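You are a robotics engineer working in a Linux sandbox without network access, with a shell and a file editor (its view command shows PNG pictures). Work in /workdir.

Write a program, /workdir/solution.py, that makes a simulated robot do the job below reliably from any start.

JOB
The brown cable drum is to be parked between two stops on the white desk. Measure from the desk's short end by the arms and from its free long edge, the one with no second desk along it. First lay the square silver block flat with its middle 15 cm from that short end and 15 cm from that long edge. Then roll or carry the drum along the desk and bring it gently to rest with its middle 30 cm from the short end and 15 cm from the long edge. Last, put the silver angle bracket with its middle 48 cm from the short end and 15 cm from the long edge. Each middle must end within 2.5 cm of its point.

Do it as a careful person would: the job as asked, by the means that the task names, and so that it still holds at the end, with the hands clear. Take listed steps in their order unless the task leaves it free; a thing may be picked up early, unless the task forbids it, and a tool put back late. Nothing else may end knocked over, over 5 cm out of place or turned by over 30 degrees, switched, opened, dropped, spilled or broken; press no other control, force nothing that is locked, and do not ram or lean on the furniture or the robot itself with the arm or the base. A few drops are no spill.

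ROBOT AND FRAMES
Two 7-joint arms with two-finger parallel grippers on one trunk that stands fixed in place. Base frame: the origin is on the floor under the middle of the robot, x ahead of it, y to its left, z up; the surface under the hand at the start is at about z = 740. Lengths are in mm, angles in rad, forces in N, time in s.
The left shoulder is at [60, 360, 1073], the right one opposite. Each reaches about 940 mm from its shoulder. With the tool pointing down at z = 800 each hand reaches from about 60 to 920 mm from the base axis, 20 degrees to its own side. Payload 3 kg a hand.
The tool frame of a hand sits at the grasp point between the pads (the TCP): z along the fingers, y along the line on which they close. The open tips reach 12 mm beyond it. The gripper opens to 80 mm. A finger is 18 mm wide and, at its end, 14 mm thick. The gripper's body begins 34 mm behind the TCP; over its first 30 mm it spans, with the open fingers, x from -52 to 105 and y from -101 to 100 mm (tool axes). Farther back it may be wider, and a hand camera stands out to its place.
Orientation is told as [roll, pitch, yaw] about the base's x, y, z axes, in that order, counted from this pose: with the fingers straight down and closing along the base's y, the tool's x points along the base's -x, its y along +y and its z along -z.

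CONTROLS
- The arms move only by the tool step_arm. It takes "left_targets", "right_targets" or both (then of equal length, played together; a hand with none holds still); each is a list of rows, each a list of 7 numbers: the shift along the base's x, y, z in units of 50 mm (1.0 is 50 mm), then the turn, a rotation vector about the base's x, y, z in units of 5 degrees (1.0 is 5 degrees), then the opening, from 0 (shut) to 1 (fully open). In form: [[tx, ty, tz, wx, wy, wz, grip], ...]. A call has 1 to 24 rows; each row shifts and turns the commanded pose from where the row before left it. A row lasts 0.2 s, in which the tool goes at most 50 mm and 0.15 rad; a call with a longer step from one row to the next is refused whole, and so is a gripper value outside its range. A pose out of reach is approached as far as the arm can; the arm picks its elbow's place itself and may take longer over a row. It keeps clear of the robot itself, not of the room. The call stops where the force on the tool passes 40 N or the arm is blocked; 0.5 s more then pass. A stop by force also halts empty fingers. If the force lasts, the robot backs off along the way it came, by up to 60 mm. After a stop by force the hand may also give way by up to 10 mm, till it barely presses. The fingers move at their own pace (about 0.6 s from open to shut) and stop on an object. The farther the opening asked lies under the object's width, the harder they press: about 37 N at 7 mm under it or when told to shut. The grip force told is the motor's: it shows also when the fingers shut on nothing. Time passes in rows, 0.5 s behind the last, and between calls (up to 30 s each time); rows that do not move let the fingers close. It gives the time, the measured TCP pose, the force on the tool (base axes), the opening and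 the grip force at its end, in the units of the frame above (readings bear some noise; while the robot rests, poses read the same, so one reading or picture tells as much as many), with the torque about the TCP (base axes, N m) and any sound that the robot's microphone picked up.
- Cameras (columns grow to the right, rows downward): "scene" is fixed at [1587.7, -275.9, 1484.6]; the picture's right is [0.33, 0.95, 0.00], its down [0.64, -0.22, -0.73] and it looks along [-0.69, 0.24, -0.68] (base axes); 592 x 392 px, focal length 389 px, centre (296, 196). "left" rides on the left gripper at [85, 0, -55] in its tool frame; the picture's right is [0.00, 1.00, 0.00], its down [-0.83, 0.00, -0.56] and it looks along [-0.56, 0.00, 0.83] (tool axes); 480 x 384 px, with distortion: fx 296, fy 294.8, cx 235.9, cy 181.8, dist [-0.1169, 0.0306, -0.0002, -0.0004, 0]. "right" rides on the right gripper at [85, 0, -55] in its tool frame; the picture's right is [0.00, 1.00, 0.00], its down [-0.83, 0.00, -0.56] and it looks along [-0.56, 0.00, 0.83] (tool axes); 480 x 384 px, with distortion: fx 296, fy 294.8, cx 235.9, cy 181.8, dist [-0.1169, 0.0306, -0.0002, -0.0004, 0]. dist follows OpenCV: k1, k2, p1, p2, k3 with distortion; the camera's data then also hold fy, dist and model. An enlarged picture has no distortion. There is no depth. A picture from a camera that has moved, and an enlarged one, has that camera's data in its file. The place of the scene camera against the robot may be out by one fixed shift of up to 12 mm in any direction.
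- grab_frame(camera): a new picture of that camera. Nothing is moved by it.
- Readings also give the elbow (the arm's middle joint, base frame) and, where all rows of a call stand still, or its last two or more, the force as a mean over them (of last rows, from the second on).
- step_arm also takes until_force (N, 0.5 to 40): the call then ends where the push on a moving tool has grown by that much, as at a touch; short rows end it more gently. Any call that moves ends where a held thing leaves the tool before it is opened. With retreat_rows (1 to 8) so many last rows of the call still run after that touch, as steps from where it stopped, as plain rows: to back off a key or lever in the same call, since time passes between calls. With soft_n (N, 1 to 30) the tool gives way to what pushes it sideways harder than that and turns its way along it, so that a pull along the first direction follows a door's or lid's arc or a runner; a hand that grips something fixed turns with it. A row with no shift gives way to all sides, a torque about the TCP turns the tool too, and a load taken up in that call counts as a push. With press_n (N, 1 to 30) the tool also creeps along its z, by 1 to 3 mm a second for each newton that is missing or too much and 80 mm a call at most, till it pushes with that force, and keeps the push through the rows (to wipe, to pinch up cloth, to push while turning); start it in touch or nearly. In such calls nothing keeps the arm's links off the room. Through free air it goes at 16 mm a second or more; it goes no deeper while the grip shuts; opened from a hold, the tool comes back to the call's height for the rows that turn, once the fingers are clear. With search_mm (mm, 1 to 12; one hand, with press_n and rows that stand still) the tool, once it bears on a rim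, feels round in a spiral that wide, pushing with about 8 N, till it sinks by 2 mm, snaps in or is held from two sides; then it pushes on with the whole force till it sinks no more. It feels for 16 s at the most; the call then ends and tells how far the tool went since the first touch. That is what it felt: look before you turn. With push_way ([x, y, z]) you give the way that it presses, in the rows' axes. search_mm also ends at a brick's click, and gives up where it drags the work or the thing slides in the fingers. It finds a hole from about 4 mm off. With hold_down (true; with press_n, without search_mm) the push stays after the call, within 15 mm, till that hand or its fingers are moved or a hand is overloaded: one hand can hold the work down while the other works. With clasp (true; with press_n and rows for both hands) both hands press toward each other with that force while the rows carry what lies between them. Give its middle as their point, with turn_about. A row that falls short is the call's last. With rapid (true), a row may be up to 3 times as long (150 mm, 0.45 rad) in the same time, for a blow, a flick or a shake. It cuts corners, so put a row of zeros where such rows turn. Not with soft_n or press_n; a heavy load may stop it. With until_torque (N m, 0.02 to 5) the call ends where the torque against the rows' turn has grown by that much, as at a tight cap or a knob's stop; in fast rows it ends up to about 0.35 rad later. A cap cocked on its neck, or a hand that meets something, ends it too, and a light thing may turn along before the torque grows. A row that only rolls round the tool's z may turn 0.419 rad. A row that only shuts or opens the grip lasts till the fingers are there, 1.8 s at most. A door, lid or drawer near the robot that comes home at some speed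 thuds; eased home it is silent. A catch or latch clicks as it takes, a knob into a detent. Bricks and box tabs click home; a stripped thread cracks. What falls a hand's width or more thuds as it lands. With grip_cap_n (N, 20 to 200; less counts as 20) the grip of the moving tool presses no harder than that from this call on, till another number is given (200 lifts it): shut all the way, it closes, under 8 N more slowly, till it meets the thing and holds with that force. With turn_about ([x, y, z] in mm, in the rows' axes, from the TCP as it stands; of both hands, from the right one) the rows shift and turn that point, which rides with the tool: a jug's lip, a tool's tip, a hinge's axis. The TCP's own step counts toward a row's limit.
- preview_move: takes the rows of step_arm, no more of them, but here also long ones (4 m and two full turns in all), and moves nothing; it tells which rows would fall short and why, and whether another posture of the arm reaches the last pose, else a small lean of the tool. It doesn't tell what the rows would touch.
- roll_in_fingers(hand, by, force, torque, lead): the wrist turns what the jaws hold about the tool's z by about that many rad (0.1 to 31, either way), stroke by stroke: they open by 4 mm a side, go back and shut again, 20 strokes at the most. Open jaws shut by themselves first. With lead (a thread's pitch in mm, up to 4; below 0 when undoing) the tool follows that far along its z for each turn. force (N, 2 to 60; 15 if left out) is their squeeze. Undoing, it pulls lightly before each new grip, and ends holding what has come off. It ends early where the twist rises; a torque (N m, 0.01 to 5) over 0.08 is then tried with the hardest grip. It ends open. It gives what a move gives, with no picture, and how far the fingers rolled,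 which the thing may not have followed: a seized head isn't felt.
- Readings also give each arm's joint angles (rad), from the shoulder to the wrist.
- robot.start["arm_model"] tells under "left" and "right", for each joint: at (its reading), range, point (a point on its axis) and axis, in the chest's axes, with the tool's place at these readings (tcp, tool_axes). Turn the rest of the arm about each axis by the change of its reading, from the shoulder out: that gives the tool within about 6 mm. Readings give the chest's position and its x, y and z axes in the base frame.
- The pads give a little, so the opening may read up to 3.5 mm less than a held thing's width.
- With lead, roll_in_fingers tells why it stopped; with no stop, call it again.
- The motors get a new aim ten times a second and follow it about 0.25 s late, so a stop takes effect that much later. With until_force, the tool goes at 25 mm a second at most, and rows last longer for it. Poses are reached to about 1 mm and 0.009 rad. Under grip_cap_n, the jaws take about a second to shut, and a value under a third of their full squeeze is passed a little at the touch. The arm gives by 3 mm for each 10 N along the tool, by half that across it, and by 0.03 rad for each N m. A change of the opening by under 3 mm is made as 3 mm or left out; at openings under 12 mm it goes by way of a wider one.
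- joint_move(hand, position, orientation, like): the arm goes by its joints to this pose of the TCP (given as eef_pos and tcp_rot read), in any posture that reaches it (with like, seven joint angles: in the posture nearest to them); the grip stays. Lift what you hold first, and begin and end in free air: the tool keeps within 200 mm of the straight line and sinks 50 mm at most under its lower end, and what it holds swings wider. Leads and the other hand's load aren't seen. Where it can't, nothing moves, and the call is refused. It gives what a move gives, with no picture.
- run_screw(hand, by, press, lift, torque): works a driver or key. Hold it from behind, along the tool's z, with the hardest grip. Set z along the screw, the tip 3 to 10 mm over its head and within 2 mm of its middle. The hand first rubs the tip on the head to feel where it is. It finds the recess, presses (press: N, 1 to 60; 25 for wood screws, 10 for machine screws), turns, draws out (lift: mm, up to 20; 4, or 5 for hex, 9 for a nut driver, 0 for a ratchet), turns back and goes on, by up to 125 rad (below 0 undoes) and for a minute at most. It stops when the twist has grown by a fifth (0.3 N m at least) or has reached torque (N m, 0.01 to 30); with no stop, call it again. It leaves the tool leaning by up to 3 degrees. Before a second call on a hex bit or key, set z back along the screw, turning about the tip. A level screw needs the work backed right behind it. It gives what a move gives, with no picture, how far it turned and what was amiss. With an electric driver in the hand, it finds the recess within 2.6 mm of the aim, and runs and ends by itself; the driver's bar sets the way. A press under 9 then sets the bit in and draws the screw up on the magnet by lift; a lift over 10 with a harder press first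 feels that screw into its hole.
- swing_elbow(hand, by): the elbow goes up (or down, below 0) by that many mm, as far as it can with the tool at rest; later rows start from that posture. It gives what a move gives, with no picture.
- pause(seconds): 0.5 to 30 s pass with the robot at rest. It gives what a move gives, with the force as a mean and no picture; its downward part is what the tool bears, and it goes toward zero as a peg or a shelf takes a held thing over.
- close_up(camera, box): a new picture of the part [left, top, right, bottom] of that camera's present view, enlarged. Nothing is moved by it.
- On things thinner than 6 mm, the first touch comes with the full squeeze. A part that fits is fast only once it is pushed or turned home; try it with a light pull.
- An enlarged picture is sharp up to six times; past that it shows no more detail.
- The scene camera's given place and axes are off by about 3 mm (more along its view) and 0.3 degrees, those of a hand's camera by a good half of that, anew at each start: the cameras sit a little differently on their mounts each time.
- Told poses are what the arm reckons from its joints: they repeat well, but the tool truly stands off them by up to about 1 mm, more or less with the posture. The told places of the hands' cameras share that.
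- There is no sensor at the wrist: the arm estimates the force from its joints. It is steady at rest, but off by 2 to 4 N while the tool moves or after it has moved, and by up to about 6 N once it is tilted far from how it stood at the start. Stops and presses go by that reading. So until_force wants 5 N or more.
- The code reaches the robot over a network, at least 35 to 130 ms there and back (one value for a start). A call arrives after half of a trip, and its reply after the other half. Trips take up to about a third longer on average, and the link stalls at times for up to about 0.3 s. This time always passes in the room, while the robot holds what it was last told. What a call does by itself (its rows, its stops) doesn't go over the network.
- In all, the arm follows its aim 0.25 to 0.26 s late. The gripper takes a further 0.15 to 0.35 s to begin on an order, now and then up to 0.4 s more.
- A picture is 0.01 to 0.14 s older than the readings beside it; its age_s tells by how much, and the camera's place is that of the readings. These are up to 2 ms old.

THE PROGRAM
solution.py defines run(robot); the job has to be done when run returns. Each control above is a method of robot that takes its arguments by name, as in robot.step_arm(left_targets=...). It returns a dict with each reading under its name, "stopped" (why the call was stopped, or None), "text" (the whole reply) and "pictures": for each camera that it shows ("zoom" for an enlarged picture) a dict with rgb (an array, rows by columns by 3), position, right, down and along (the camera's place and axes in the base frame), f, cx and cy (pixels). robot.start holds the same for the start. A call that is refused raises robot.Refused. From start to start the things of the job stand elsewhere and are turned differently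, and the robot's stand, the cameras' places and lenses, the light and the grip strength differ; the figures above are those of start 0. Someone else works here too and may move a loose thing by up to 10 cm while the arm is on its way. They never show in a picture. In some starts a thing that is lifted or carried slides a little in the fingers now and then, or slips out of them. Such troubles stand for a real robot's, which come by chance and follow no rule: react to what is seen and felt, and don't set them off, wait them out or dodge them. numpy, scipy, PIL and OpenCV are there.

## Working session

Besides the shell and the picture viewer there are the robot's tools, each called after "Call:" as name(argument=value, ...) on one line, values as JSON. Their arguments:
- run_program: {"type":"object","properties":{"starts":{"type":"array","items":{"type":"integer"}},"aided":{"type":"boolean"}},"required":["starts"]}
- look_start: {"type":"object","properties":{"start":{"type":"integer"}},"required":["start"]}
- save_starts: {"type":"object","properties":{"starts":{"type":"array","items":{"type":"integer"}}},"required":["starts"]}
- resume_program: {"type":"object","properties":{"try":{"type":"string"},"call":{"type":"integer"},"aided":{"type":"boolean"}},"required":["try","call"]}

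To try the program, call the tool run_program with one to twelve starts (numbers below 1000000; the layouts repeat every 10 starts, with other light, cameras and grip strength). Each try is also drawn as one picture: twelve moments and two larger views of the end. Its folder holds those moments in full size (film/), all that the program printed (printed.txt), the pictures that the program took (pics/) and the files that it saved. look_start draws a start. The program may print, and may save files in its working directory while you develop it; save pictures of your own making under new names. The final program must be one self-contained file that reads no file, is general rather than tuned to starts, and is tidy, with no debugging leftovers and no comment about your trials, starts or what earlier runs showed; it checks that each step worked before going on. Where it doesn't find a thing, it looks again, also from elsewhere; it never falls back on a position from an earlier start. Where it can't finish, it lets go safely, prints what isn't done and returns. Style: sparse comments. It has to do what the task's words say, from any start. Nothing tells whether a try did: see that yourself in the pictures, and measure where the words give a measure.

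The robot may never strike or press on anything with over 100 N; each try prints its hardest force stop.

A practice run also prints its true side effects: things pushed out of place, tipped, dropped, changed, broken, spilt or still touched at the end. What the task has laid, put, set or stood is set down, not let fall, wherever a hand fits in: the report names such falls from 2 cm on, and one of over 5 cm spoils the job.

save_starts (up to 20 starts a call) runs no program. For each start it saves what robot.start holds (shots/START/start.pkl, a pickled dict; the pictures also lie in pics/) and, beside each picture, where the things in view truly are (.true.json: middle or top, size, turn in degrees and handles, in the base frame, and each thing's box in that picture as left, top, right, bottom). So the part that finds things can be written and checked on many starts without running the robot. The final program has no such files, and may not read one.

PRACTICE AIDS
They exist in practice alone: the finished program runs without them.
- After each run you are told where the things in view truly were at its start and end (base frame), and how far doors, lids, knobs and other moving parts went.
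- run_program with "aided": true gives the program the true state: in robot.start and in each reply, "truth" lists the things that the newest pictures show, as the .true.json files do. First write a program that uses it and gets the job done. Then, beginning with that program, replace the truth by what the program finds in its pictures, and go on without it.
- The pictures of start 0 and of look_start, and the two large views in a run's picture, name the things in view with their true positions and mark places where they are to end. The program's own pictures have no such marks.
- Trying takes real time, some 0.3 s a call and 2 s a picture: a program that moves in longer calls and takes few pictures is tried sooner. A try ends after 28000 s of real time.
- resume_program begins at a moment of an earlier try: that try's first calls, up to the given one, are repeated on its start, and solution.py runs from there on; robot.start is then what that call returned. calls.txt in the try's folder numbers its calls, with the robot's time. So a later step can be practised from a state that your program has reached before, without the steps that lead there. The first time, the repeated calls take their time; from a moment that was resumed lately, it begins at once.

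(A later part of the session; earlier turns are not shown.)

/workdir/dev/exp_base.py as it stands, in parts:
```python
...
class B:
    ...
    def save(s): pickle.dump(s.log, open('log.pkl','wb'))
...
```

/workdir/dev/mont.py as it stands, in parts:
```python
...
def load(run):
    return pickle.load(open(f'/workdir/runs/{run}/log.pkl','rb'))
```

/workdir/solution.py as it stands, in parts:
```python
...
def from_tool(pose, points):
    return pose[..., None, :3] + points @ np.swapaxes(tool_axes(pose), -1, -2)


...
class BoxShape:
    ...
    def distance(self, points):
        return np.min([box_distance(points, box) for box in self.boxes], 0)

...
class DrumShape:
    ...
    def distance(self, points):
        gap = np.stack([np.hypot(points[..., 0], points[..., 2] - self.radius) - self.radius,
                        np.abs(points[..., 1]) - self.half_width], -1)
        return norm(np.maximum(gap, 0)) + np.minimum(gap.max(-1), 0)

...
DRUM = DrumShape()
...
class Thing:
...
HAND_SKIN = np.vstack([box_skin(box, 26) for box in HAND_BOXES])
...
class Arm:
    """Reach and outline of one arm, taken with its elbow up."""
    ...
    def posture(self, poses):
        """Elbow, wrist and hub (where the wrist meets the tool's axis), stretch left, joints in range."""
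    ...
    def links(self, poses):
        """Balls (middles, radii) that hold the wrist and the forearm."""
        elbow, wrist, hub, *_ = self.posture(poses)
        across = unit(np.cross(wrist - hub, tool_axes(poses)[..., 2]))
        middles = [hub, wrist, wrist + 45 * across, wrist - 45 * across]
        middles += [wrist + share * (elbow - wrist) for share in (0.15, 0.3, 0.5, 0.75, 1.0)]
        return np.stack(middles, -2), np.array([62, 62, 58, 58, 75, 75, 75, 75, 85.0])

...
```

```bash
cd /workdir/dev && cat p4_plan.py p5_rig.py
```

```text
# ---------------------------------------------------------------- planning

APPROACH = 55.0  # straight run-in along the fingers
LIFT = 25.0  # a load travels this high, so that it comes to no harm if it slips
LEAST_GAP, ROUTE_GAP = 9.0, 25.0


@dataclass(frozen=True, eq=False)
class Grip:
    pose: np.ndarray  # in the thing's own frame
    opening: float
    widths: tuple  # range of the opening with the thing in the fingers
    cost: float
    tilts: bool = False  # the thing takes on the hand's roll, so it is set down with none

    def on(self, foot, yaws):
        poses = np.tile(self.pose, (len(yaws), 1))
        poses[:, :3] = turned(self.pose[:3], yaws) + foot
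        poses[:, 5] += yaws
        return poses


def block_grips():
    for turn, pitch in np.radians(grid(range(0, 360, 15), range(-40, 51, 10))):
        skew = abs(wrap(turn, np.pi / 2))
        height = 12 * np.cos(pitch) + 9 * abs(np.sin(pitch)) + 2.5
        pose = np.r_[6 * np.sin(pitch) * heading(turn), height, 0, pitch, turn]
        if skew < 0.1:
            yield Grip(pose, 66, (35, 44), 2.5 * abs(pitch))
        else:
            yield Grip(pose, 78, (35, 59), 2.5 * abs(pitch) + 2.5 + skew)


def bracket_grips():
    """The upright leg, taken by its edges or by its faces; near its top if the hand leans far."""
    for quarter, pitch in grid(range(4), np.radians([-35, -28, *range(-20, 61, 10)])):
        pose = np.array([-23.5, 0, 27 if -0.4 < pitch < 0.8 else 39, 0, pitch, quarter * np.pi / 2])
        if quarter % 2:
            yield Grip(pose, 36, (1.2, 7), 2.5 * abs(pitch))
        else:
            yield Grip(pose, 56, (25, 33), 2.5 * abs(pitch) + 0.8)


def drum_grips():
    """Across both flanges near the top or, at the end of the reach, on the nearer flange."""
    for turn, pitch, roll in np.radians(grid((0, 180), range(-40, 41, 10), range(-12, 13, 4))):
        lean = np.clip(pitch, -0.35, 0.35)
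        out = (DRUM.radius - 27) / np.cos(lean)
        place = turned([out * np.sin(pitch - lean), 0, DRUM.radius + out * np.cos(pitch - lean)], turn)
        yield Grip(np.r_[place, roll, pitch, turn], 80, (59, 70), 3.0 * abs(pitch) + 14 * abs(roll))
    for turn, pitch, roll in np.radians(grid((0, 180), range(-30, 31, 10), (-14, -7, 7, 14))):
        out, side = DRUM.radius - 7, -np.sign(roll) * (DRUM.half_width - DRUM.flange / 2)
        place = turned([out * np.sin(pitch), side, DRUM.radius + out * np.cos(pitch)], turn)
        yield Grip(np.r_[place, roll, pitch, turn], 30, (2, 10), 5 + 3.0 * abs(pitch) + 14 * abs(roll), tilts=True)


GRIPS = {shape: sorted(grips(), key=lambda grip: grip.cost)
         for shape, grips in ((BLOCK, block_grips), (BRACKET, bracket_grips), (DRUM, drum_grips))}


@dataclass(frozen=True)
class Transfer:
    arm: Arm
    grip: Grip
    source: Thing
    target: Thing
    pick: np.ndarray
    place: np.ndarray
    cost: float
    route: tuple = ()


def access_costs(arm, poses, opening, obstacles):
    """Cost of coming down to each pose and leaving it again; inf where the hand does not fit or reach."""
    ready = backed_off(poses, APPROACH)
    stages = np.concatenate([between(poses, ready, 3), between(ready, arm.above(ready), 6)[1:], [raised(poses, LIFT)]])
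    *_, can_level = arm.posture(between(arm.above(ready), arm.above(levelled(ready)), 4))
    room = np.where(can_level.all(0), arm.room(stages).min(0), -1.0)
    costs = np.full(len(poses), np.inf)
    if (room > 0).any():
        gap = arm.clearance(stages[:, room > 0].reshape(-1, 6), opening, obstacles).reshape(len(stages), -1).min(0)
        costs[room > 0] = np.where(gap > LEAST_GAP, (40 - gap) ** 2 / 400, np.inf)
    return costs + np.maximum(25 - room, 0) / 30


def find_route(arm, start, end, opening, obstacles, load, desk, hops):
    """Waypoints that take a load from start to end over the desk, at most `hops` higher than these."""
    ends = np.array([start, end])
    at = desk.measures(ends[:, :2])
    lines = [np.r_[np.arange(min(pair) - 210, max(pair) + 211, 70), pair] for pair in at.T]
    u, v, hop, share = grid(*lines, hops, (0, 0.5, 1)).T
    nodes = np.tile(end, (len(u), 1))
    nodes[:, :2], nodes[:, 2], nodes[:, 5] = desk.point(np.c_[u, v]), end[2] + hop, end[5] + share * (start - end)[5]
    nodes = nodes[desk.holds(nodes[:, :2], min(70, at.min() - 1)) & (arm.room(nodes) > 0)]
    nodes = np.vstack([ends, nodes[arm.clearance(nodes, opening, obstacles, load) > LEAST_GAP]])
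    end_gaps = arm.clearance(ends, opening, obstacles, load)
    if end_gaps.min() < -4:
        return None

    def passable(a, b):
        poses = between(a, b, int(travel(a, b) / 15) + 2)
        needed = np.minimum(ROUTE_GAP, (end_gaps - 3 + 0.05 * norm(poses[:, None, :2] - ends[:, :2])).min(1))
        return arm.room(poses).min() > -2 and (arm.clearance(poses, opening, obstacles, load) > needed).all()

    ahead, toll = travel(nodes, end), 30 + 4 * np.maximum(nodes[:, 2] - end[2], 0)
    toll[1] = 0
    queue, reached = [(0.0, 0.0, (0,))], set()
    for _ in range(500):
        while queue and queue[0][2][-1] in reached:
            heapq.heappop(queue)
        if not queue:
            break
        _, spent, path = heapq.heappop(queue)
        if len(path) > 1 and not passable(*nodes[list(path[-2:])]):
            continue
        if path[-1] == 1:
            return tuple(nodes[list(path)])
        reached.add(path[-1])
        costs = spent + travel(nodes[path[-1]], nodes) + toll
        for node in set(range(len(nodes))) - reached:
            heapq.heappush(queue, (costs[node] + 1.5 * ahead[node], costs[node], path + (node,)))
    return None


def transfers(arms, thing, xy, obstacles, desk, failed):
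    """Ways to take the thing and stand it at xy, cheapest first; one that keeps failing there grows dear."""
    shape, found = thing.shape, []
    failed = [(transfer.arm, transfer.grip) for transfer in failed if transfer.source.stands_as(thing, 15)]
    turns = np.arange(-3 * np.pi, 3 * np.pi, np.pi if shape is DRUM else np.pi / 12)
    targets = [Thing(shape, *xy, desk.yaw + turn) for turn in turns]
    fits = np.array([all(other.distance(target.skin()).min() > LEAST_GAP for other in obstacles) for target in targets])
    turns, targets = turns[fits], list(itertools.compress(targets, fits))
    for grip, arm in itertools.product(GRIPS[shape] if targets else [], arms):
        if len(found) >= 8 and grip.cost > found[0].cost:
            break
        picks = grip.on(thing.foot, wrap(thing.yaw) + 2 * np.pi * np.arange(-2, 2))
        pick_costs = access_costs(arm, picks, grip.opening, obstacles)
        if np.isinf(pick_costs).all():
            continue
        pick = picks[pick_costs.argmin()]
        places = grip.on(targets[0].foot, desk.yaw + turns)
        places[:, 3] *= not grip.tilts
        costs = (grip.cost + pick_costs.min() + access_costs(arm, places, grip.opening, obstacles)
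                 + 0.1 * abs(pick[5]) + 0.2 * np.abs(places[:, 5] - pick[5]) + 0.5 * np.abs(wrap(turns, np.pi / 2)))
        costs += 3 * max(failed.count((arm, grip)) - 1, 0)
        best = costs.argmin()
        if np.isfinite(costs[best]):
            found.append(Transfer(arm, grip, thing, targets[best], pick, places[best], costs[best]))
            found.sort(key=lambda transfer: transfer.cost)
    return found


def plan_transfer(arms, thing, xy, obstacles, desk, failed):
    """The best transfer with a route, going round things rather than over them."""
    for hops, transfer in itertools.product(((0,), (0, 55)), transfers(arms, thing, xy, obstacles, desk, failed)[:5]):
        load = to_tool(transfer.place, transfer.target.skin())
        route = find_route(transfer.arm, raised(transfer.pick, LIFT), raised(transfer.place, LIFT),
                           transfer.grip.widths[1], obstacles, load, desk, hops)
        if route:
            return replace(transfer, route=route)
    return None


# ---------------------------------------------------------------- the robot

BRISK, GENTLE, CREEP = 42.0, 16.0, 3.5  # top speeds, in mm a row
CUBE = box_corners([(-1, -1, -1), (1, 1, 1)])


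def for_hand(pose, arm):
    """A pose given for the left hand, mirrored if the arm is the right one."""
    return np.asarray(pose, float) * (1, arm.side, 1, arm.side, 1, arm.side)


def rows_through(poses, opening):
    turns = Rotation.from_euler("xyz", poses[:, 3:])
    spins = np.degrees((turns[1:] * turns[:-1].inv()).as_rotvec())
    return np.c_[np.diff(poses[:, :3], axis=0) / 50, spins / 5, np.full(len(spins), opening / 80)].tolist()


class Rig:
    """The controls, with the latest readings."""

    def __init__(self, robot):
        self.robot, self.reading = robot, robot.start
        self.arms = {hand: Arm(hand, robot.start) for hand in HANDS}
        self.first_poses = {hand: self.pose(hand) for hand in HANDS}
        self.openings = dict.fromkeys(HANDS, 80.0)

    def pose(self, hand):
        """The measured pose, its yaw counted on past a half turn as the joints stand."""
        pose = np.r_[self.reading[hand + "_eef_pos"], self.reading[hand + "_tcp_rot"]]
        joints = self.joints(hand)
        wound = self.arms[hand].side * (joints[6] - joints[0] - joints[2])
        pose[5] = wound + wrap(pose[5] - wound)
        return pose

    def joints(self, hand):
        return self.reading[hand + "_joint angles"]

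    def width(self, hand):
        return self.reading[hand + "_gripper_width"]

    def follow(self, paths, speed, **stops):
        """Run each hand smoothly through its waypoints; returns why it was stopped, or None."""
        paths = {hand: np.vstack([self.pose(hand), path]) for hand, path in paths.items()}
        marks = {}
        for hand, path in paths.items():
            steps = np.diff(path, axis=0)
            marks[hand] = np.r_[0, np.cumsum(np.maximum(norm(steps[:, :3]), 330 * norm(steps[:, 3:])) + 1e-6)]
        rows = 1.5 * max(mark[-1] for mark in marks.values()) / speed
        calls = int(np.ceil(rows / 24))
        time = np.linspace(0, 1, max(int(np.ceil(rows / calls)), 2) + 1)
        for call in range(calls):
            shares, targets = (call + 3 * time ** 2 - 2 * time ** 3) / calls, {}
            for hand, path in paths.items():
                poses = np.transpose([np.interp(shares * marks[hand][-1], marks[hand], part) for part in path.T])
                targets[hand + "_targets"] = rows_through(poses, self.openings[hand])
            self.reading = self.robot.step_arm(**targets, **stops)
            if self.reading["stopped"]:
                break
        return self.reading["stopped"]

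    def move(self, paths, speed=BRISK):
        stopped = self.follow(paths, speed)
        if stopped:
            raise Trouble(f"a move was stopped ({stopped})")
        for hand, path in paths.items():
            self.raise_elbow(hand)
            if travel(self.pose(hand), path[-1]) > 15:
                raise Trouble(f"the {hand} hand fell short of its aim")

    def raise_elbow(self, hand):
        """Turning the hand carries the elbow sideways, but the clearances count on its being up."""
        if self.reading[hand + "_elbow"][2] < self.arms[hand].posture(self.pose(hand))[0][2] - 12:
            self.reading = self.robot.swing_elbow(hand=hand, by=300)

    def unwind(self, arm):
        """Bring a twisted upper arm back to its usual posture, well above the desk."""
        if abs(self.joints(arm.hand)[2]) > 1.0:
            pose = self.pose(arm.hand)
            high = arm.drawn_in(raised(pose, max(CRUISE_Z + 80 - pose[2], 10)))
            self.move({arm.hand: [high]})
            swing, lean, twist, elbow, _, bend, roll = self.joints(arm.hand)
            self.reading = self.robot.joint_move(
                hand=arm.hand, position=high[:3].tolist(), orientation=wrap(high[3:]).tolist(),
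                like=[swing + twist, lean * float(np.cos(twist)), 0, elbow, 0, bend, roll])
            self.move({arm.hand: [pose]})

    def grip(self, hand, opening):
        self.openings[hand] = opening
        self.reading = self.robot.step_arm(**{hand + "_targets": [[0, 0, 0, 0, 0, 0, opening / 80]] * 4})

    def wait(self, seconds):
        self.reading = self.robot.pause(seconds=seconds)

    def cruise(self, goals):
        """Take empty hands up clear of the drum and across to these poses."""
        for hand in goals:
            if self.pose(hand)[2] < CRUISE_Z - 10:
                self.move({hand: between(self.pose(hand), self.arms[hand].above(self.pose(hand)), 2)})
        paths = {hand: self.arms[hand].drawn_in(between(self.pose(hand), goal, 12))[1:]
                 for hand, goal in goals.items() if travel(self.pose(hand), goal) > 5}
        if paths:
            self.move(paths)

    def spread(self, pose):
        self.cruise({hand: for_hand(pose, arm) for hand, arm in self.arms.items()})

    def send(self, arm, pose):
        """Bring one hand to a pose at cruising height, once the other is out of its way."""
        self.cruise({hand: for_hand(PARK, other) for hand, other in self.arms.items() if other is not arm})
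        self.cruise({arm.hand: pose})
        self.unwind(arm)

    def camera(self, name, pose=None):
        """The camera as it stands now, or as it would with its hand at a pose."""
        camera = Camera(self.robot.start["pictures"][name])
        if name in HANDS:
            first, pose = self.first_poses[name], self.pose(name) if pose is None else pose
            camera.eye = from_tool(pose, to_tool(first, camera.eye[None]))[0]
            camera.axes = camera.axes @ tool_axes(first) @ tool_axes(pose).T
        return camera

    def fingers(self, hand, pose):
        return [from_tool(pose, box_corners(box)) for box in finger_boxes(self.width(hand))]

    def covers(self, camera):
        """The parts of the robot that may be in a camera's way."""
        covers = []
        for hand, arm in self.arms.items():
            pose = self.pose(hand)
            covers += self.fingers(hand, pose)
            if hand != camera:
                covers.append(from_tool(pose, 1.1 * HAND_SKIN))
                covers += [middle + radius * CUBE for middle, radius in zip(*arm.links(pose))]
        return covers

    def look(self, name, covers=(), around=None, radius=0):
        """A new view; enlarged, if a ball round a point fills only a part of the picture."""
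        camera = self.camera(name)
        share = 1 if around is None else max(2 * radius * camera.px_per_mm(around) / camera.size[1], 1 / 6)
        if share > 0.8:
            picture = self.robot.grab_frame(camera=name)["pictures"][name]
        else:
            half = share * camera.size / 2
            middle = np.clip(camera.project(around), half, camera.size - half)
            box = np.r_[middle - half, middle + half].round().astype(int).tolist()
            picture = self.robot.close_up(camera=name, box=box)["pictures"]["zoom"]
        return View(picture, self.covers(name) + list(covers))
```

```bash
cd /workdir/dev && cat p6_job.py; cat exp_high.py; cat dbg_tail.py
```

```text
# ---------------------------------------------------------------- the job

OUTLOOKS = [  # of the left hand; the first two are always used, the rest while something is missing
    (430, 300, DESK_Z + 440, 0, 0.44, 0),
    (600, 250, DESK_Z + 410, 0, 0.1, 0),
    (720, 330, DESK_Z + 330, 0, 0.1, -0.9),
    (520, 300, DESK_Z + 440, 0, 0.2, 0.7),
    (420, 200, DESK_Z + 380, 0, 0.6, -0.3),
]
SMALL_PARTS = ("block", "bracket")
RIM = (4.0, 7.0)  # the measures count from the flat top, a little inside the desk's outline
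RECOGNISED, STILL_THERE = 0.62, 0.42  # least fit scores for a new place and for the known one
SURE = 7.0  # most doubt in a view that confirms a place
STRIDES = {"block": 250, "drum": 110, "bracket": 250}  # way between two checks of the hold
WELL_LAID, LEFT_ALONE = 10.0, 17.0  # a thing is laid again if farther off at first, or later
MOST_ROUNDS, MOST_SETBACKS = 80, 15  # in all; since the last thing was laid


class Job:
    def __init__(self, robot):
        self.rig = Rig(robot)
        self.desk, self.desk_measured = None, False
        self.things, self.clutter = {}, []
        self.due, self.laid, self.setbacks = list(GOALS), dict.fromkeys(GOALS, 0), 0
        self.handling, self.drum_stirred = None, False
        self.false_starts, self.unfinished = 0, []

    def goal(self, name):
        return self.desk.point(np.add(GOALS[name], RIM))

    def miss(self, name):
        return norm(self.things[name].xy - self.goal(name)) if name in self.things else np.inf

    def open_steps(self):
        order = list(GOALS)
        settled = [self.laid[name] > 1 or any(self.laid[later] for later in order[i + 1:])
                   for i, name in enumerate(order)]
        return [name for name, calm in zip(order, settled) if self.miss(name) > (LEFT_ALONE if calm else WELL_LAID)]

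    # -- seeing

    def screens(self, camera, points):
        """The drum, if it stands between the camera and these points."""
        drum = self.things.get("drum")
        if drum and drum.distance(points.mean(0)) > 0 and drum.distance(between(points, camera.eye, 40)).min() < 4:
            return [drum.skin()]
        return []

    def sees(self, name, thing):
        camera, points = self.rig.camera(name), thing.skin()
        shown = camera.share_shown(points, self.rig.covers(name) + self.screens(camera, points))
        in_range = 2.2 * thing.shape.radius < norm(camera.eye - thing.middle) < 750
        return in_range and shown > (0.65 if thing.shape is DRUM else 0.85)

    def view_of(self, name, thing):
        screens = self.screens(self.rig.camera(name), thing.skin())
        return self.rig.look(name, screens, thing.middle, thing.shape.radius + 45)

    def viewpoints(self, points):
        """Poses high over the desk that show the points from different sides, the nearest first."""
        options, target, taken = [], points.mean(0), []
        settings = grid((CRUISE_Z + 20, CRUISE_Z + 120), (-0.15, 0.2), np.radians(range(-135, 136, 45)))
        for arm, (z, pitch, yaw) in itertools.product(self.rig.arms.values(), settings):
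            pose = np.array([0, 0, z, 0, pitch, yaw])
            camera = self.rig.camera(arm.hand, pose)
            pose[:2] = (target - camera.on_plane(camera.size * (0.5, 0.38), target[2]))[:2]
            if arm.room(pose) > 10:
                options.append((travel(self.rig.pose(arm.hand), pose), arm, pose))
        for _, arm, pose in sorted(options, key=lambda option: option[0]):
            camera = self.rig.camera(arm.hand, pose)
            covers = self.rig.fingers(arm.hand, pose) + self.screens(camera, points)
            if all(norm(camera.eye - eye) > 120 for eye in taken) and camera.share_shown(points, covers) > 0.95:
                taken.append(camera.eye)
                yield arm, pose

    def close_views(self, thing, moves, doubt=np.inf):
        """Views of a thing: first from where the hands are, then from up to `moves` other places."""
        views = [self.view_of(hand, thing) for hand in HANDS
                 if self.sees(hand, thing) and self.rig.camera(hand).doubt(thing.middle) < doubt]
        if views:
            yield views
        for arm, pose in itertools.islice(self.viewpoints(thing.skin()), moves):
            self.rig.send(arm, pose)
            yield [self.view_of(arm.hand, thing)]

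    def refit(self, name, views):
        """Find a thing again; a much poorer view counts only if it shows a shift beyond its doubt."""
        known = self.things[name]
        for reach in (known.shape.search_reach, 0):
            fit = fit_shape(views, known.shape, known.xy, reach)
            agrees = fit.stands_as(known, fit.doubt)
            if fit.score > (STILL_THERE if agrees else RECOGNISED):
                if not agrees or fit.doubt < max(2 * known.doubt, SURE):
                    self.things[name] = fit
                return True
        return False

    def confirm(self, name):
        if not any(self.refit(name, views) for views in self.close_views(self.things[name], 2, SURE)):
            raise Trouble(f"the {name} is not where it was expected")

    def undisturbed(self, hand, names):
        """Check on those of these things that the hand's camera has in view; False if one has shifted."""
        before = dict(self.things)
        for name in names:
            if self.sees(hand, before[name]) and not self.refit(name, [self.view_of(hand, before[name])]):
                raise Trouble(f"the {name} is no longer where it was")
        return all(self.things[name].stands_as(before[name], 2 * self.false_starts) for name in names)

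    def identify(self, xy, moves):
        """Fit the small parts to a spot on the desk; keeps the best place seen for each."""
        before = dict(self.things)
        for views in self.close_views(Thing(OTHER, *xy), moves):
            fits = {name: fit_shape(views, SHAPES[name], xy, 40) for name in SMALL_PARTS}
            for name, fit in fits.items():
                rival = max(other.score for other in fits.values() if norm(other.xy - fit.xy) < 28)
                if rival == fit.score > (self.things[name].score if name in self.things else RECOGNISED):
                    self.things[name] = fit
            if len(self.things) > len(before):
                return

    def take_stock(self, views, scene):
        drums = [drum for drum in (find_drum(view, self.desk) for view in views + [scene]) if drum]
        if "drum" not in self.things and drums:
            drum = max(drums, key=lambda fit: fit.score)
            for closer in self.close_views(drum, 2):
                fit = fit_shape(closer, DRUM, drum.xy, 105)
                if fit.score > RECOGNISED:
                    self.things["drum"] = fit
                    break
        spots = find_spots(views + [scene], self.desk, self.things.get("drum"))

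        def gap(xy):
            return min([thing.distance(np.r_[xy, DESK_Z + 10]) for thing in self.things.values()], default=np.inf)

        for xy, best, _ in spots:
            if best > 45 and gap(xy) > 10:
                self.identify(xy, 0)
        for xy, _, _ in sorted(spots, key=lambda spot: gap(spot[0]) < 10):
            if not all(name in self.things for name in SMALL_PARTS):
                self.identify(xy, 2)
        self.clutter = [Thing(OTHER, *xy) for xy, _, support in spots if support > 34 and gap(xy) > 40]

    def measure_desk(self, views):
        """Take both edges anew from above the corner."""
        edges = self.desk.point([(0, 0), (120, 0), (240, 0), (0, 120), (0, 240), (240, 240)])
        for arm, pose in self.viewpoints(np.c_[edges, np.full(len(edges), DESK_Z)]):
            if self.desk.holds(self.rig.camera(arm.hand, pose).eye[:2], 20):
                self.rig.send(arm, pose)
                desk = refine_desk(self.desk, views + [self.rig.look(arm.hand)])
                if desk:
                    self.desk, self.desk_measured = desk, True
                    return
        self.desk = None
        raise Trouble("the desk's corner could not be measured")

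    def survey(self):
        """Look over the desk from more and more places until all three things are found."""
        self.things, views = {}, []
        for pose in OUTLOOKS:
            self.rig.spread(pose)
            views += [self.rig.look(hand) for hand in HANDS]
            if len(views) > 2:
                scene = self.rig.look("scene")
                self.desk = self.desk or find_desk(views, scene)
                if self.desk:
                    self.take_stock(views[-4:], scene)
            if len(self.things) == len(GOALS):
                break
        if not self.desk:
            raise Trouble("the white desk was not found")
        if not self.desk_measured:
            self.measure_desk(views)

    # -- deciding

    def plan(self, things, name, xy):
        obstacles = [thing for other, thing in things.items() if other != name] + self.clutter
        return plan_transfer(list(self.rig.arms.values()), things[name], xy, obstacles, self.desk, self.unfinished)

    def plan_steps(self, things, names):
        """Transfers for as many of the steps as can be done in order."""
        plans = []
        for name in names:
            plan = self.plan(things, name, self.goal(name))
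            if not plan:
                break
            plans.append(plan)
            things = {**things, name: plan.target}
        return plans

    def next_move(self, names):
        """The next step's transfer or, if a step is blocked, one that makes way for it."""
        plans = self.plan_steps(self.things, names)
        if len(plans) < len(names):
            blocked = names[len(plans)]
            places = np.array([self.things[blocked].xy, self.goal(blocked)])
            movers = [name for name in self.things if norm(self.things[name].xy - places).min() < 260]
            movers.sort(key=lambda name: (name not in names, name == "drum"))
            for name, distance, way in itertools.product(movers, (90, 170, 260), np.arange(8) * np.pi / 4):
                xy = self.things[name].xy + distance * heading(self.desk.yaw + way)
                spare = self.desk.holds(xy, SHAPES[name].radius + 30) and norm(xy - self.goal(name)) > 3 * TOLERANCE
                aside = spare and self.plan(self.things, name, xy)
                if aside and len(self.plan_steps({**self.things, name: aside.target}, names)) > len(plans):
                    return name, aside
        if not plans:
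            raise Trouble(f"there is no safe way to bring the {names[0]} to its point")
        return names[0], plans[0]

    # -- acting

    def line_up(self, name, plan):
        """Bring the open hand just over the thing; returns the pose to grip it in, or None if things have moved."""
        rig, hand, ready = self.rig, plan.arm.hand, backed_off(plan.pick, APPROACH)
        rig.openings[hand] = plan.grip.opening
        rig.send(plan.arm, plan.arm.above(levelled(ready)))
        if not self.undisturbed(hand, list(self.things) if self.false_starts < 3 else [name]):
            return None
        rig.move({hand: [plan.arm.above(ready), ready]})
        if not self.undisturbed(hand, [name]):
            return None
        thing = self.things[name]
        turn = thing.turn_from(plan.source)
        pick = plan.pick + (0, 0, 0, 0, 0, turn)
        pick[:3] = thing.foot + turned(plan.pick[:3] - plan.source.foot, turn)
        rig.move({hand: [backed_off(pick, APPROACH)]}, GENTLE)
        return pick

    def check_hold(self, name, plan, patch=None):
        """Feel that the thing is in the fingers, and see that the drum still covers its patch of the picture."""
        rig, hand = self.rig, plan.arm.hand
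        if not plan.grip.widths[0] < rig.width(hand) < plan.grip.widths[1]:
            raise Trouble(f"the {name} is not in the fingers")
        if patch is not None and np.sum(rig.look(hand).brown(0.1) & patch) < 0.7 * patch.sum():
            raise Trouble(f"the {name} has slid in the fingers")

    def lower(self, plan):
        """Lower the load till the desk bears it; an early touch has to be felt twice."""
        rig, hand = self.rig, plan.arm.hand
        for _ in range(4):
            before = rig.pose(hand)
            rig.follow({hand: [raised(before, plan.place[2] - 12 - before[2])]}, CREEP, until_force=6)
            if not plan.place[2] + 3 < rig.pose(hand)[2] < before[2] - 2:
                break

    def steady_drum(self, hand, pick):
        """Rest the fingertips on the rims, so that the drum settles and does not roll when next let go."""
        rest = np.r_[pick[:2], DESK_Z + DRUM.height + 9.5, pick[3:]]
        self.rig.openings[hand] = 2 * DRUM.half_width - 18
        self.rig.move({hand: [raised(rest, 13)]}, CREEP)
        self.rig.follow({hand: [rest]}, CREEP / 3, until_force=20)
        self.rig.move({hand: [backed_off(pick, APPROACH)]}, CREEP)
        self.rig.wait(1)
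        self.drum_stirred = False

    def let_go(self):
        """Set down what the hand may hold, open it and draw it back."""
        rig, plan, self.handling = self.rig, self.handling, None
        if plan:
            hand = plan.arm.hand
            if rig.openings[hand] == 0 and rig.width(hand) > plan.grip.widths[0]:
                self.lower(plan)
                rig.grip(hand, plan.grip.opening)
            rig.follow({hand: [backed_off(rig.pose(hand), APPROACH)]}, GENTLE)
            if rig.openings[hand] == 0:
                rig.grip(hand, plan.grip.opening)

    def take(self, name, plan, pick):
        rig, hand = self.rig, plan.arm.hand
        self.handling = plan
        rig.follow({hand: [pick]}, GENTLE, until_force=10)
        if travel(rig.pose(hand), pick) > 6:
            raise Trouble(f"the fingers did not get round the {name}")
        rig.grip(hand, 0)
        self.check_hold(name, plan)

    def carry(self, name, plan, pick):
        patch = self.rig.look(plan.arm.hand).brown(0.16) if name == "drum" else None
        for start, end in itertools.pairwise((pick, raised(pick, LIFT)) + plan.route[1:]):
            for stop in between(start, end, int(travel(start, end) / STRIDES[name]) + 2)[1:]:
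                self.rig.move({plan.arm.hand: [stop]}, GENTLE)
                self.check_hold(name, plan, patch)

    def carry_out(self, name, plan):
        pick = self.line_up(name, plan)
        if pick is None:
            self.false_starts += 1
            return
        self.false_starts = 0
        if name == "drum" and self.drum_stirred and not pick[3:5].any():
            self.steady_drum(plan.arm.hand, pick)
            self.confirm(name)
            return
        self.drum_stirred |= name == "drum"
        self.take(name, plan, pick)
        self.carry(name, plan, pick)
        self.let_go()
        if name == "drum":
            self.rig.wait(2)
        self.things[name] = plan.target
        self.confirm(name)
        if self.miss(name) < TOLERANCE:
            self.laid[name], self.setbacks = self.laid[name] + 1, 0
        print(f"The {name} stands {self.miss(name):.0f} mm from its point.")

    def advance(self):
        """Do the next thing that is due; nothing stays due once all are seen to be in their places."""
        self.let_go()
        steps = self.open_steps()
        if steps and steps[0] not in self.things:
            self.survey()
        if not self.open_steps():
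            for name in reversed(GOALS):
                self.confirm(name)
        self.due = self.open_steps()
        if self.due and self.due[0] not in self.things:
            raise Trouble(f"the {self.due[0]} was not found")
        if self.due:
            name, plan = self.next_move(list(itertools.takewhile(self.things.__contains__, self.due)))
            self.unfinished.append(plan)
            self.carry_out(name, plan)
            self.unfinished.pop()


def run(robot):
    job, failures = Job(robot), (Trouble, robot.Refused)
    for _ in range(MOST_ROUNDS):
        try:
            job.advance()
        except failures as trouble:
            print(f"Looking again: {trouble}.")
            job.things, job.setbacks = {}, job.setbacks + 1
        if not job.due or job.setbacks >= MOST_SETBACKS:
            break
    try:
        job.let_go()
        job.rig.spread(PARK)
    except failures as trouble:
        print(f"The hands could not be parked: {trouble}.")
    print("Not done: " + ", ".join(job.due) if job.due else "Done.")


# test only: the first block and bracket moves may use only the steepest grips that can be planned
_grips, _plan, _job_run = dict(GRIPS), Job.plan, run


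def run(robot):
    flip = int(np.asarray(robot.start["pictures"]["scene"]["rgb"]).sum()) % 2

    def plan(self, things, name, xy):
        shape = SHAPES[name]
        full = _grips[shape]
        tiers = [full]
        if name == "bracket" and not self.laid[name]:
            tiers = [[g for g in full if g.pose[4] > 1.0], [g for g in full if g.pose[4] > 0.8], [g for g in full if g.pose[4] < -0.55], full]
        if name == "block" and not self.laid[name]:
            tiers = [[g for g in full if g.pose[4] > 0.65 and (g.opening > 70 or flip)], [g for g in full if g.pose[4] > 0.5], full]
        for GRIPS[shape] in tiers:
            found = _plan(self, things, name, xy)
            if found:
                return found
    Job.plan = plan
    _job_run(robot)


_run = run


def run(robot):
    import pickle, time, traceback
    log, notes = [], []

    class Spy:
        Refused, start = robot.Refused, robot.start

        def __getattr__(self, name):
            def call(**kw):
                res = getattr(robot, name)(**kw)
                log.append((name, kw, res))
                if name == 'step_arm':
                    hs = [h for h in HANDS if h + '_targets' in kw]
                    notes.append(f"[{len(log)}] t={res['clock']:.1f} " + ' | '.join(
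                        f"{h} n={len(kw[h+'_targets'])} {np.round(res[h+'_eef_pos']).astype(int).tolist()} {np.degrees(res[h+'_tcp_rot']).round().astype(int).tolist()} F={np.round(res[h+'_wrist_force'],1).tolist()} w={res[h+'_gripper_width']} g={res[h+'_grasp_force']} q={np.round(res[h+'_joint angles'],1).tolist()}" for h in hs)
                        + f" {kw.get('until_force','')} stop={res['stopped']}")
                else:
                    notes.append(f"[{len(log)}] {name} {kw}" + (f" -> q={np.round(res[kw['hand']+'_joint angles'],1).tolist()} {res[kw['hand']+'_eef_pos']} stop={res['stopped']}" if 'hand' in kw else ''))
                return res
            return call

    g = globals()
    _fit = fit_shape
    names = {BLOCK: 'motor mount block', DRUM: 'cable drum', BRACKET: 'angle bracket'}

    def fit(views, shape, xy, reach):
        r = _fit(views, shape, xy, reach)
        err = ''
        for _, _, res in log[::-1]:
            t = [t for t in res.get('truth') or [] if t['name'] == names.get(shape)]
            if t and res['pictures']:
                err = f" err={np.round(r.xy - t[0]['centre'][:2], 1).tolist()} dyaw={np.degrees(wrap(r.yaw - np.radians(t[0]['yaw'] + 90 * (shape is BRACKET)), shape.period)):.1f} z={t[0]['centre'][2]} tilt={t[0].get('tilt')}"
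                break
        notes.append(f"    fit {names.get(shape)} n={len(views)} reach={reach} at {np.round(xy).tolist()} -> {r.xy.round(1).tolist()} yaw={np.degrees(r.yaw):.0f} score={r.score:.2f}{err}")
        return r
    g['fit_shape'] = fit
    _co = Job.carry_out

    def co(self, name, plan):
        notes.append(f"  PLAN {name} {plan.arm.hand} open={plan.grip.opening} pick={plan.pick[:3].round().tolist()} {np.degrees(plan.pick[3:]).round().tolist()} place={plan.place[:3].round().tolist()} {np.degrees(plan.place[3:]).round().tolist()} via={[r[:3].round().tolist() for r in plan.route[1:-1]]} cost={plan.cost:.1f} clutter={[c.xy.round().tolist() for c in self.clutter]} corner={self.desk.corner.round(1).tolist()} yaw={np.degrees(self.desk.yaw):.1f}")
        return _co(self, name, plan)
    Job.carry_out = co
    import builtins
    g['print'] = lambda *a: (notes.append('>>> ' + ' '.join(map(str, a))), builtins.print(*a))
    try:
        _run(Spy())
    except Exception:
        notes.append(traceback.format_exc())
        raise
    finally:
        open('notes.txt', 'w').write('\n'.join(notes) + '\n')
        pickle.dump([('start', {}, robot.start)] + log, open('log.pkl', 'wb'))
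```

```bash
cd /workdir; ls; ls -d */029* 2>/dev/null; d=$(ls -d */029_start4002* 029_start4002* 2>/dev/null | head -1); echo $d; ls $d $d/film; grep -n "blocked\|PLAN\|>>>" $d/notes.txt | cut -c1-330
```

```text
dev
pics
runs
shots
solution.py
start0
runs/029_start4002
runs/029_start4004
runs/029_start4011
runs/029_start4013
runs/029_start4016
runs/029_start4017
runs/029_start4018
runs/029_start4019
runs/029_start4002
runs/029_start4002:
calls.txt
film
film.png
log.pkl
notes.txt
pics
printed.txt
solution.py

runs/029_start4002/film:
00_0s.png
01_14s.png
02_44s.png
03_63s.png
04_83s.png
05_103s.png
06_128s.png
07_153s.png
08_176s.png
09_213s.png
10_267s.png
11_306s.png
35:  PLAN block right open=78 pick=[576.0, 15.0, 757.0] [0.0, 40.0, -29.0] place=[366.0, -48.0, 757.0] [0.0, 40.0, 15.0] via=[] cost=7.8 clutter=[[385.0, -300.0]] corner=[209.1, 108.8] yaw=-0.2
56:>>> The block stands 1 mm from its point.
57:  PLAN drum right open=80 pick=[615.0, -363.0, 909.0] [0.0, 0.0, 0.0] place=[512.0, -49.0, 909.0] [0.0, 0.0, -0.0] via=[] cost=0.0 clutter=[[385.0, -300.0]] corner=[209.1, 108.8] yaw=-0.2
85:>>> The drum stands 1 mm from its point.
86:  PLAN bracket right open=36 pick=[836.0, -194.0, 779.0] [0.0, 50.0, 120.0] place=[713.0, -38.0, 779.0] [0.0, 50.0, -60.0] via=[[642.0, -248.0, 804.0], [642.0, -178.0, 804.0]] cost=6.0 clutter=[[385.0, -300.0]] corner=[209.1, 108.8] yaw=-0.2
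93:[66] t=102.9 right n=17 [816, -158, 824] [0, 50, 120] F=[-2.6, 0.5, 2.0] w=36.5 g=0.1 q=[0.3, 1.1, 0.2, 1.1, -1.2, 1.2, -1.1]  stop=stopped in row 17 (right hand): the arm was blocked; the commanded pose is now the measured one
94:>>> Looking again: a move was stopped (stopped in row 17 (right hand): the arm was blocked; the commanded pose is now the measured one).
124:  PLAN bracket right open=36 pick=[837.0, -196.0, 779.0] [0.0, 50.0, 117.0] place=[713.0, -38.0, 779.0] [0.0, 50.0, -60.0] via=[[836.0, -249.0, 804.0], [642.0, -248.0, 804.0], [642.0, -178.0, 804.0]] cost=5.9 clutter=[[405.0, -294.0]] corner=[209.1, 108.8] yaw=-0.2
135:[91] t=142.7 right n=6 [828, -171, 807] [0, 50, 118] F=[-4.1, 2.3, 1.6] w=36.5 g=0.1 q=[0.4, 1.2, -0.0, 1.0, -1.0, 1.1, -1.1] 10 stop=stopped in row 3 (right hand): the arm was blocked; the commanded pose is now the measured one
136:>>> Looking again: the fingers did not get round the bracket.
167:  PLAN bracket right open=36 pick=[836.0, -195.0, 779.0] [0.0, 50.0, 118.0] place=[713.0, -38.0, 779.0] [0.0, 50.0, -60.0] via=[[782.0, -249.0, 804.0], [642.0, -248.0, 804.0], [642.0, -178.0, 804.0]] cost=8.1 clutter=[[385.0, -299.0]] corner=[209.1, 108.8] yaw=-0.2
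194:>>> The bracket stands 2 mm from its point.
204:  PLAN drum left open=80 pick=[452.0, -44.0, 909.0] [0.0, 0.0, -13.0] place=[512.0, -49.0, 909.0] [0.0, 0.0, -0.0] via=[] cost=0.1 clutter=[[385.0, -299.0]] corner=[209.1, 108.8] yaw=-0.2
220:  PLAN drum left open=80 pick=[450.0, -43.0, 909.0] [0.0, 0.0, -13.0] place=[512.0, -49.0, 909.0] [0.0, 0.0, -0.0] via=[] cost=0.1 clutter=[[385.0, -299.0]] corner=[209.1, 108.8] yaw=-0.2
241:>>> The drum stands 18 mm from its point.
242:  PLAN drum left open=80 pick=[494.0, -50.0, 909.0] [0.0, 0.0, -1.0] place=[512.0, -49.0, 909.0] [0.0, 0.0, -0.0] via=[] cost=0.0 clutter=[[385.0, -299.0]] corner=[209.1, 108.8] yaw=-0.2
266:>>> Done.
```

```bash
cd /workdir; sed -n 86,100p runs/029_start4002/notes.txt | cut -c1-260; cat > /tmp/fk.py <<'E'
import pickle, sys, numpy as np
sys.path.insert(0,'/workdir')
from solution import *
log=pickle.load(open('/workdir/runs/029_start4002/log.pkl','rb'))
start=log[0][2]
arm=Arm('right',start)
m=start['arm_model']['right']
print({k:np.round(v,2).tolist() for k,v in m.items()})
def fk(q):
    P=np.array(m['point'],float);A=np.array(m['axis'],float);t=np.array(m['tcp'],float)
    for i in range(7):
        R=Rotation.from_rotvec(A[i]*(q[i]-m['at'][i]))
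        P[i+1:]=P[i]+R.apply(P[i+1:]-P[i]) if i<6 else P[i+1:]
        A[i+1:]=R.apply(A[i+1:]) if i<6 else A[i+1:]
        t=P[i]+R.apply(t-P[i])
    c=np.array(start['chest position']);ax=np.array(start['chest axes'])
    return c+P@ax,A@ax,c+t@ax
for i in (66,91):
    r=log[i][2]
    P,A,t=fk(r['right_joint angles'])
    pose=np.r_[r['right_eef_pos'],r['right_tcp_rot']]
    print(i,pose.round(2),t.round(),r['right_elbow'],r['right_joint angles'])
    print(P.round(),A.round(2))
    print([np.round(x,0) for x in arm.posture(pose)[:3]])
    mid,rad=arm.links(pose)
    d=Thing(DRUM,512,-49,0)
    print(mid.round(), (d.distance(mid)-rad).round())
    print('hand',d.distance(from_tool(pose,HAND_SKIN)).min())
E
python /tmp/fk.py
```

```text
  PLAN bracket right open=36 pick=[836.0, -194.0, 779.0] [0.0, 50.0, 120.0] place=[713.0, -38.0, 779.0] [0.0, 50.0, -60.0] via=[[642.0, -248.0, 804.0], [642.0, -178.0, 804.0]] cost=6.0 clutter=[[385.0, -300.0]] corner=[209.1, 108.8] yaw=-0.2
[62] t=95.1 right n=13 [666, -105, 1010] [0, 6, 60] F=[-1.0, 0.8, -0.7] w=36.5 g=0.1 q=[0.0, 0.5, 0.5, 1.6, -0.3, 1.2, -0.5]  stop=None
[63] t=98.2 right n=13 [814, -157, 999] [0, 0, 120] F=[-2.0, 0.2, 0.2] w=36.5 g=0.1 q=[0.0, 1.0, 0.6, 0.8, -0.5, 1.4, -1.7]  stop=None
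[64] close_up {'camera': 'right', 'box': [189, 151, 480, 384]}
    fit cable drum n=1 reach=63 at [512.0, -48.0] -> [515.3, -48.2] yaw=-1 score=0.86 err=[0.3, -1.2] dyaw=-0.1 z=840.0 tilt=0
[65] close_up {'camera': 'right', 'box': [106, 0, 314, 166]}
    fit angle bracket n=1 reach=30 at [857.0, -182.0] -> [861.0, -184.2] yaw=28 score=0.83 err=[0.0, -1.2] dyaw=-0.3 z=765.0 tilt=0
[66] t=102.9 right n=17 [816, -158, 824] [0, 50, 120] F=[-2.6, 0.5, 2.0] w=36.5 g=0.1 q=[0.3, 1.1, 0.2, 1.1, -1.2, 1.2, -1.1]  stop=stopped in row 17 (right hand): the arm was blocked; the commanded pose is now the measured one
>>> Looking again: a move was stopped (stopped in row 17 (right hand): the arm was blocked; the commanded pose is now the measured one).
[67] t=104.9 right n=7 [816, -158, 1000] [0, 50, 120] F=[-2.9, 1.3, 1.1] w=36.5 g=0.0 q=[0.3, 0.8, 0.2, 1.1, -1.1, 1.3, -1.3]  stop=None
[68] t=108.0 left n=13 [414, 390, 1165] [0, 13, 0] F=[1.0, 0.9, 1.3] w=79.9 g=0.0 q=[0.1, -0.5, -0.2, 2.3, -0.1, 1.6, 0.0] | right n=13 [623, -229, 1090] [0, 38, 60] F=[0.3, 1.2, 0.2] w=36.5 g=0.1 q=[0.2, 0.4, 0.2, 1.4, -0.5, 1.8, -0.6]  stop=None
[69] t=111.2 left n=13 [430, 300, 1180] [0, 25, 0] F=[2.1, 2.3, 1.4] w=79.9 g=0.0 q=[0.2, -0.3, -0.1, 2.1, 0.0, 1.8, 0.1] | right n=13 [430, -300, 1180] [0, 25, 0] F=[0.5, 0.2, 0.1] w=36.5 g=0.0 q=[0.1, -0.3, 0.1, 2.1, 0.1, 1.8, 0.1]  stop=None
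[70] grab_frame {'camera': 'left'}
[71] grab_frame {'camera': 'right'}
[72] t=113.3 left n=7 [600, 250, 1149] [0, 6, 0] F=[-2.5, 1.4, 1.8] w=79.9 g=0.1 q=[0.2, 0.0, -0.0, 1.8, 0.0, 1.4, 0.2] | right n=7 [600, -250, 1150] [0, 6, 0] F=[0.4, 1.2, 0.6] w=36.5 g=0.1 q=[0.1, 0.0, 0.1, 1.8, 0.0, 1.4, 0.2]  stop=NoneTraceback (most recent call last):
  File "/tmp/fk.py", line 8, in <module>
    print({k:np.round(v,2).tolist() for k,v in m.items()})
             ~~~~~~~~^^^^^
    return _wrapfunc(a, 'round', decimals=decimals, out=out)
    return _wrapit(obj, method, *args, **kwds)
    result = getattr(arr, method)(*args, **kwds)
numpy._core._exceptions._UFuncOutputCastingError: Cannot cast ufunc 'multiply' output from dtype('float64') to dtype('bool') with casting rule 'same_kind'
```

View /workdir/runs/029_start4002/film/05_103s.png

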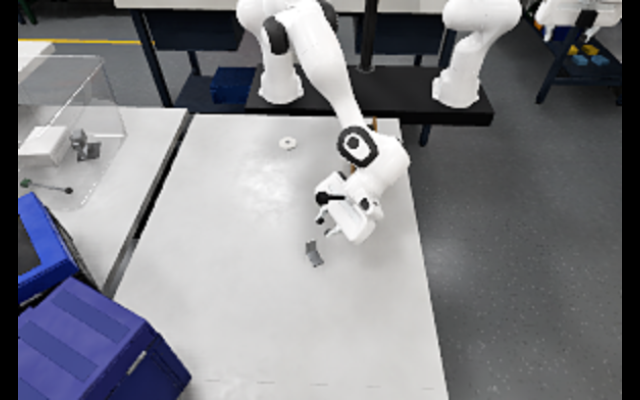

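```bash
cd /workdir; sed -i "s/^print({k:np.round.*/print({k:v for k,v in m.items()})/" /tmp/fk.py; python /tmp/fk.py
```

```text
{'at': [0.04136, -0.32323, 0.00367, 2.41239, 0.00122, 1.05278, 0.04503], 'range': [[-2.86234, 2.86234], [-1.72788, 1.72788], [-2.86234, 2.86234], [0.10472, 3.03687], [-2.86234, 2.86234], [-0.57596, 3.12414], [-3.64774, 2.07694]], 'point': [[60.0, -360.0, 0.0], [60.0, -360.0, 0.0], [-40.3, -364.1, 299.6], [37.8, -360.6, 325.8], [411.9, -344.0, 207.3], [411.9, -344.0, 207.3], [499.8, -340.1, 100.3]], 'axis': [[0.0, 0.0, 1.0], [-0.0413, 0.9991, 0.0], [-0.3174, -0.0131, 0.9482], [-0.0447, 0.999, -0.0011], [0.8678, 0.0383, -0.4954], [-0.0441, 0.999, -0.0001], [-0.0003, -0.0001, -1.0]], 'slides': [False, False, False, False, False, False, False], 'tcp': [499.8, -340.2, 0.3], 'tool_axes': [[-1.0, 0.0009, 0.0003], [0.0009, 1.0, -0.0001], [-0.0003, -0.0001, -1.0]]}
66 [ 815.7  -158.    824.5     0.      0.87    2.1 ] [ 816. -158.  825.] [358.1, -244.0, 1139.9] [0.33, 1.11, 0.161, 1.079, -1.152, 1.18, -1.094]
[[  60. -360. 1073.]
 [  60. -360. 1073.]
 [ 328. -268. 1213.]
 [ 358. -244. 1141.]
 [ 682.  -82.  989.]
 [ 682.  -82.  989.]
 [ 778.  -91.  889.]] [[ 0.    0.    1.  ]
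 [-0.32  0.95  0.  ]
 [ 0.85  0.29  0.44]
 [-0.39  0.91  0.14]
 [ 0.72  0.4  -0.57]
 [-0.68  0.26 -0.68]
 [ 0.39 -0.66 -0.64]]
[array([ 351., -229., 1143.]), array([680., -82., 987.]), array([736., -21., 957.])]
[[ 736.  -21.  957.]
 [ 680.  -82.  987.]
 [ 710.  -94. 1018.]
 [ 650.  -69.  956.]
 [ 631. -104. 1010.]
 [ 582. -126. 1034.]
 [ 516. -156. 1065.]
 [ 433. -193. 1104.]
 [ 351. -229. 1143.]] [ 94.  65. 113.  26.  39.  44.  74. 136. 203.]
hand 59.89071152731583
91 [ 828.4  -171.4   807.3     0.      0.88    2.07] [ 828. -171.  807.] [356.0, -229.1, 1114.1] [0.429, 1.19, -0.047, 0.977, -0.96, 1.126, -1.147]
[[  60. -360. 1073.]
 [  60. -360. 1073.]
 [ 327. -238. 1190.]
 [ 356. -229. 1114.]
 [ 693.  -89.  967.]
 [ 693.  -89.  967.]
 [ 791. -103.  871.]] [[ 0.    0.    1.  ]
 [-0.42  0.91  0.  ]
 [ 0.84  0.39  0.37]
 [-0.4   0.92 -0.04]
 [ 0.77  0.31 -0.56]
 [-0.64  0.31 -0.7 ]
 [ 0.37 -0.68 -0.64]]
[array([ 358., -233., 1114.]), array([694., -90., 968.]), array([752., -31., 939.])]
[[ 752.  -31.  939.]
 [ 694.  -90.  968.]
 [ 723. -104.  999.]
 [ 664.  -76.  936.]
 [ 643. -111.  990.]
 [ 593. -133. 1012.]
 [ 526. -161. 1041.]
 [ 442. -197. 1077.]
 [ 358. -233. 1114.]] [101.  64. 111.  25.  32.  32.  58. 116. 181.]
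hand 68.53451599468076
```

```bash
cd /workdir; python - <<'E'
from PIL import Image
a=Image.open('start0/pics/000_scene.png').convert('RGB'); print(a.size)
b=Image.open('runs/029_start4002/film/01_14s.png').convert('RGB')
c=Image.open('runs/029_start4002/film/00_0s.png').convert('RGB')
W=Image.new('RGB',(1280,1200))
W.paste(c.crop((100,0,640,250)).resize((1280,592),Image.LANCZOS),(0,0))
W.paste(b.crop((100,0,640,250)).resize((1280,592),Image.LANCZOS),(0,600))
W.save('/tmp/arms.png')
E
```

```text
(592, 392)
```

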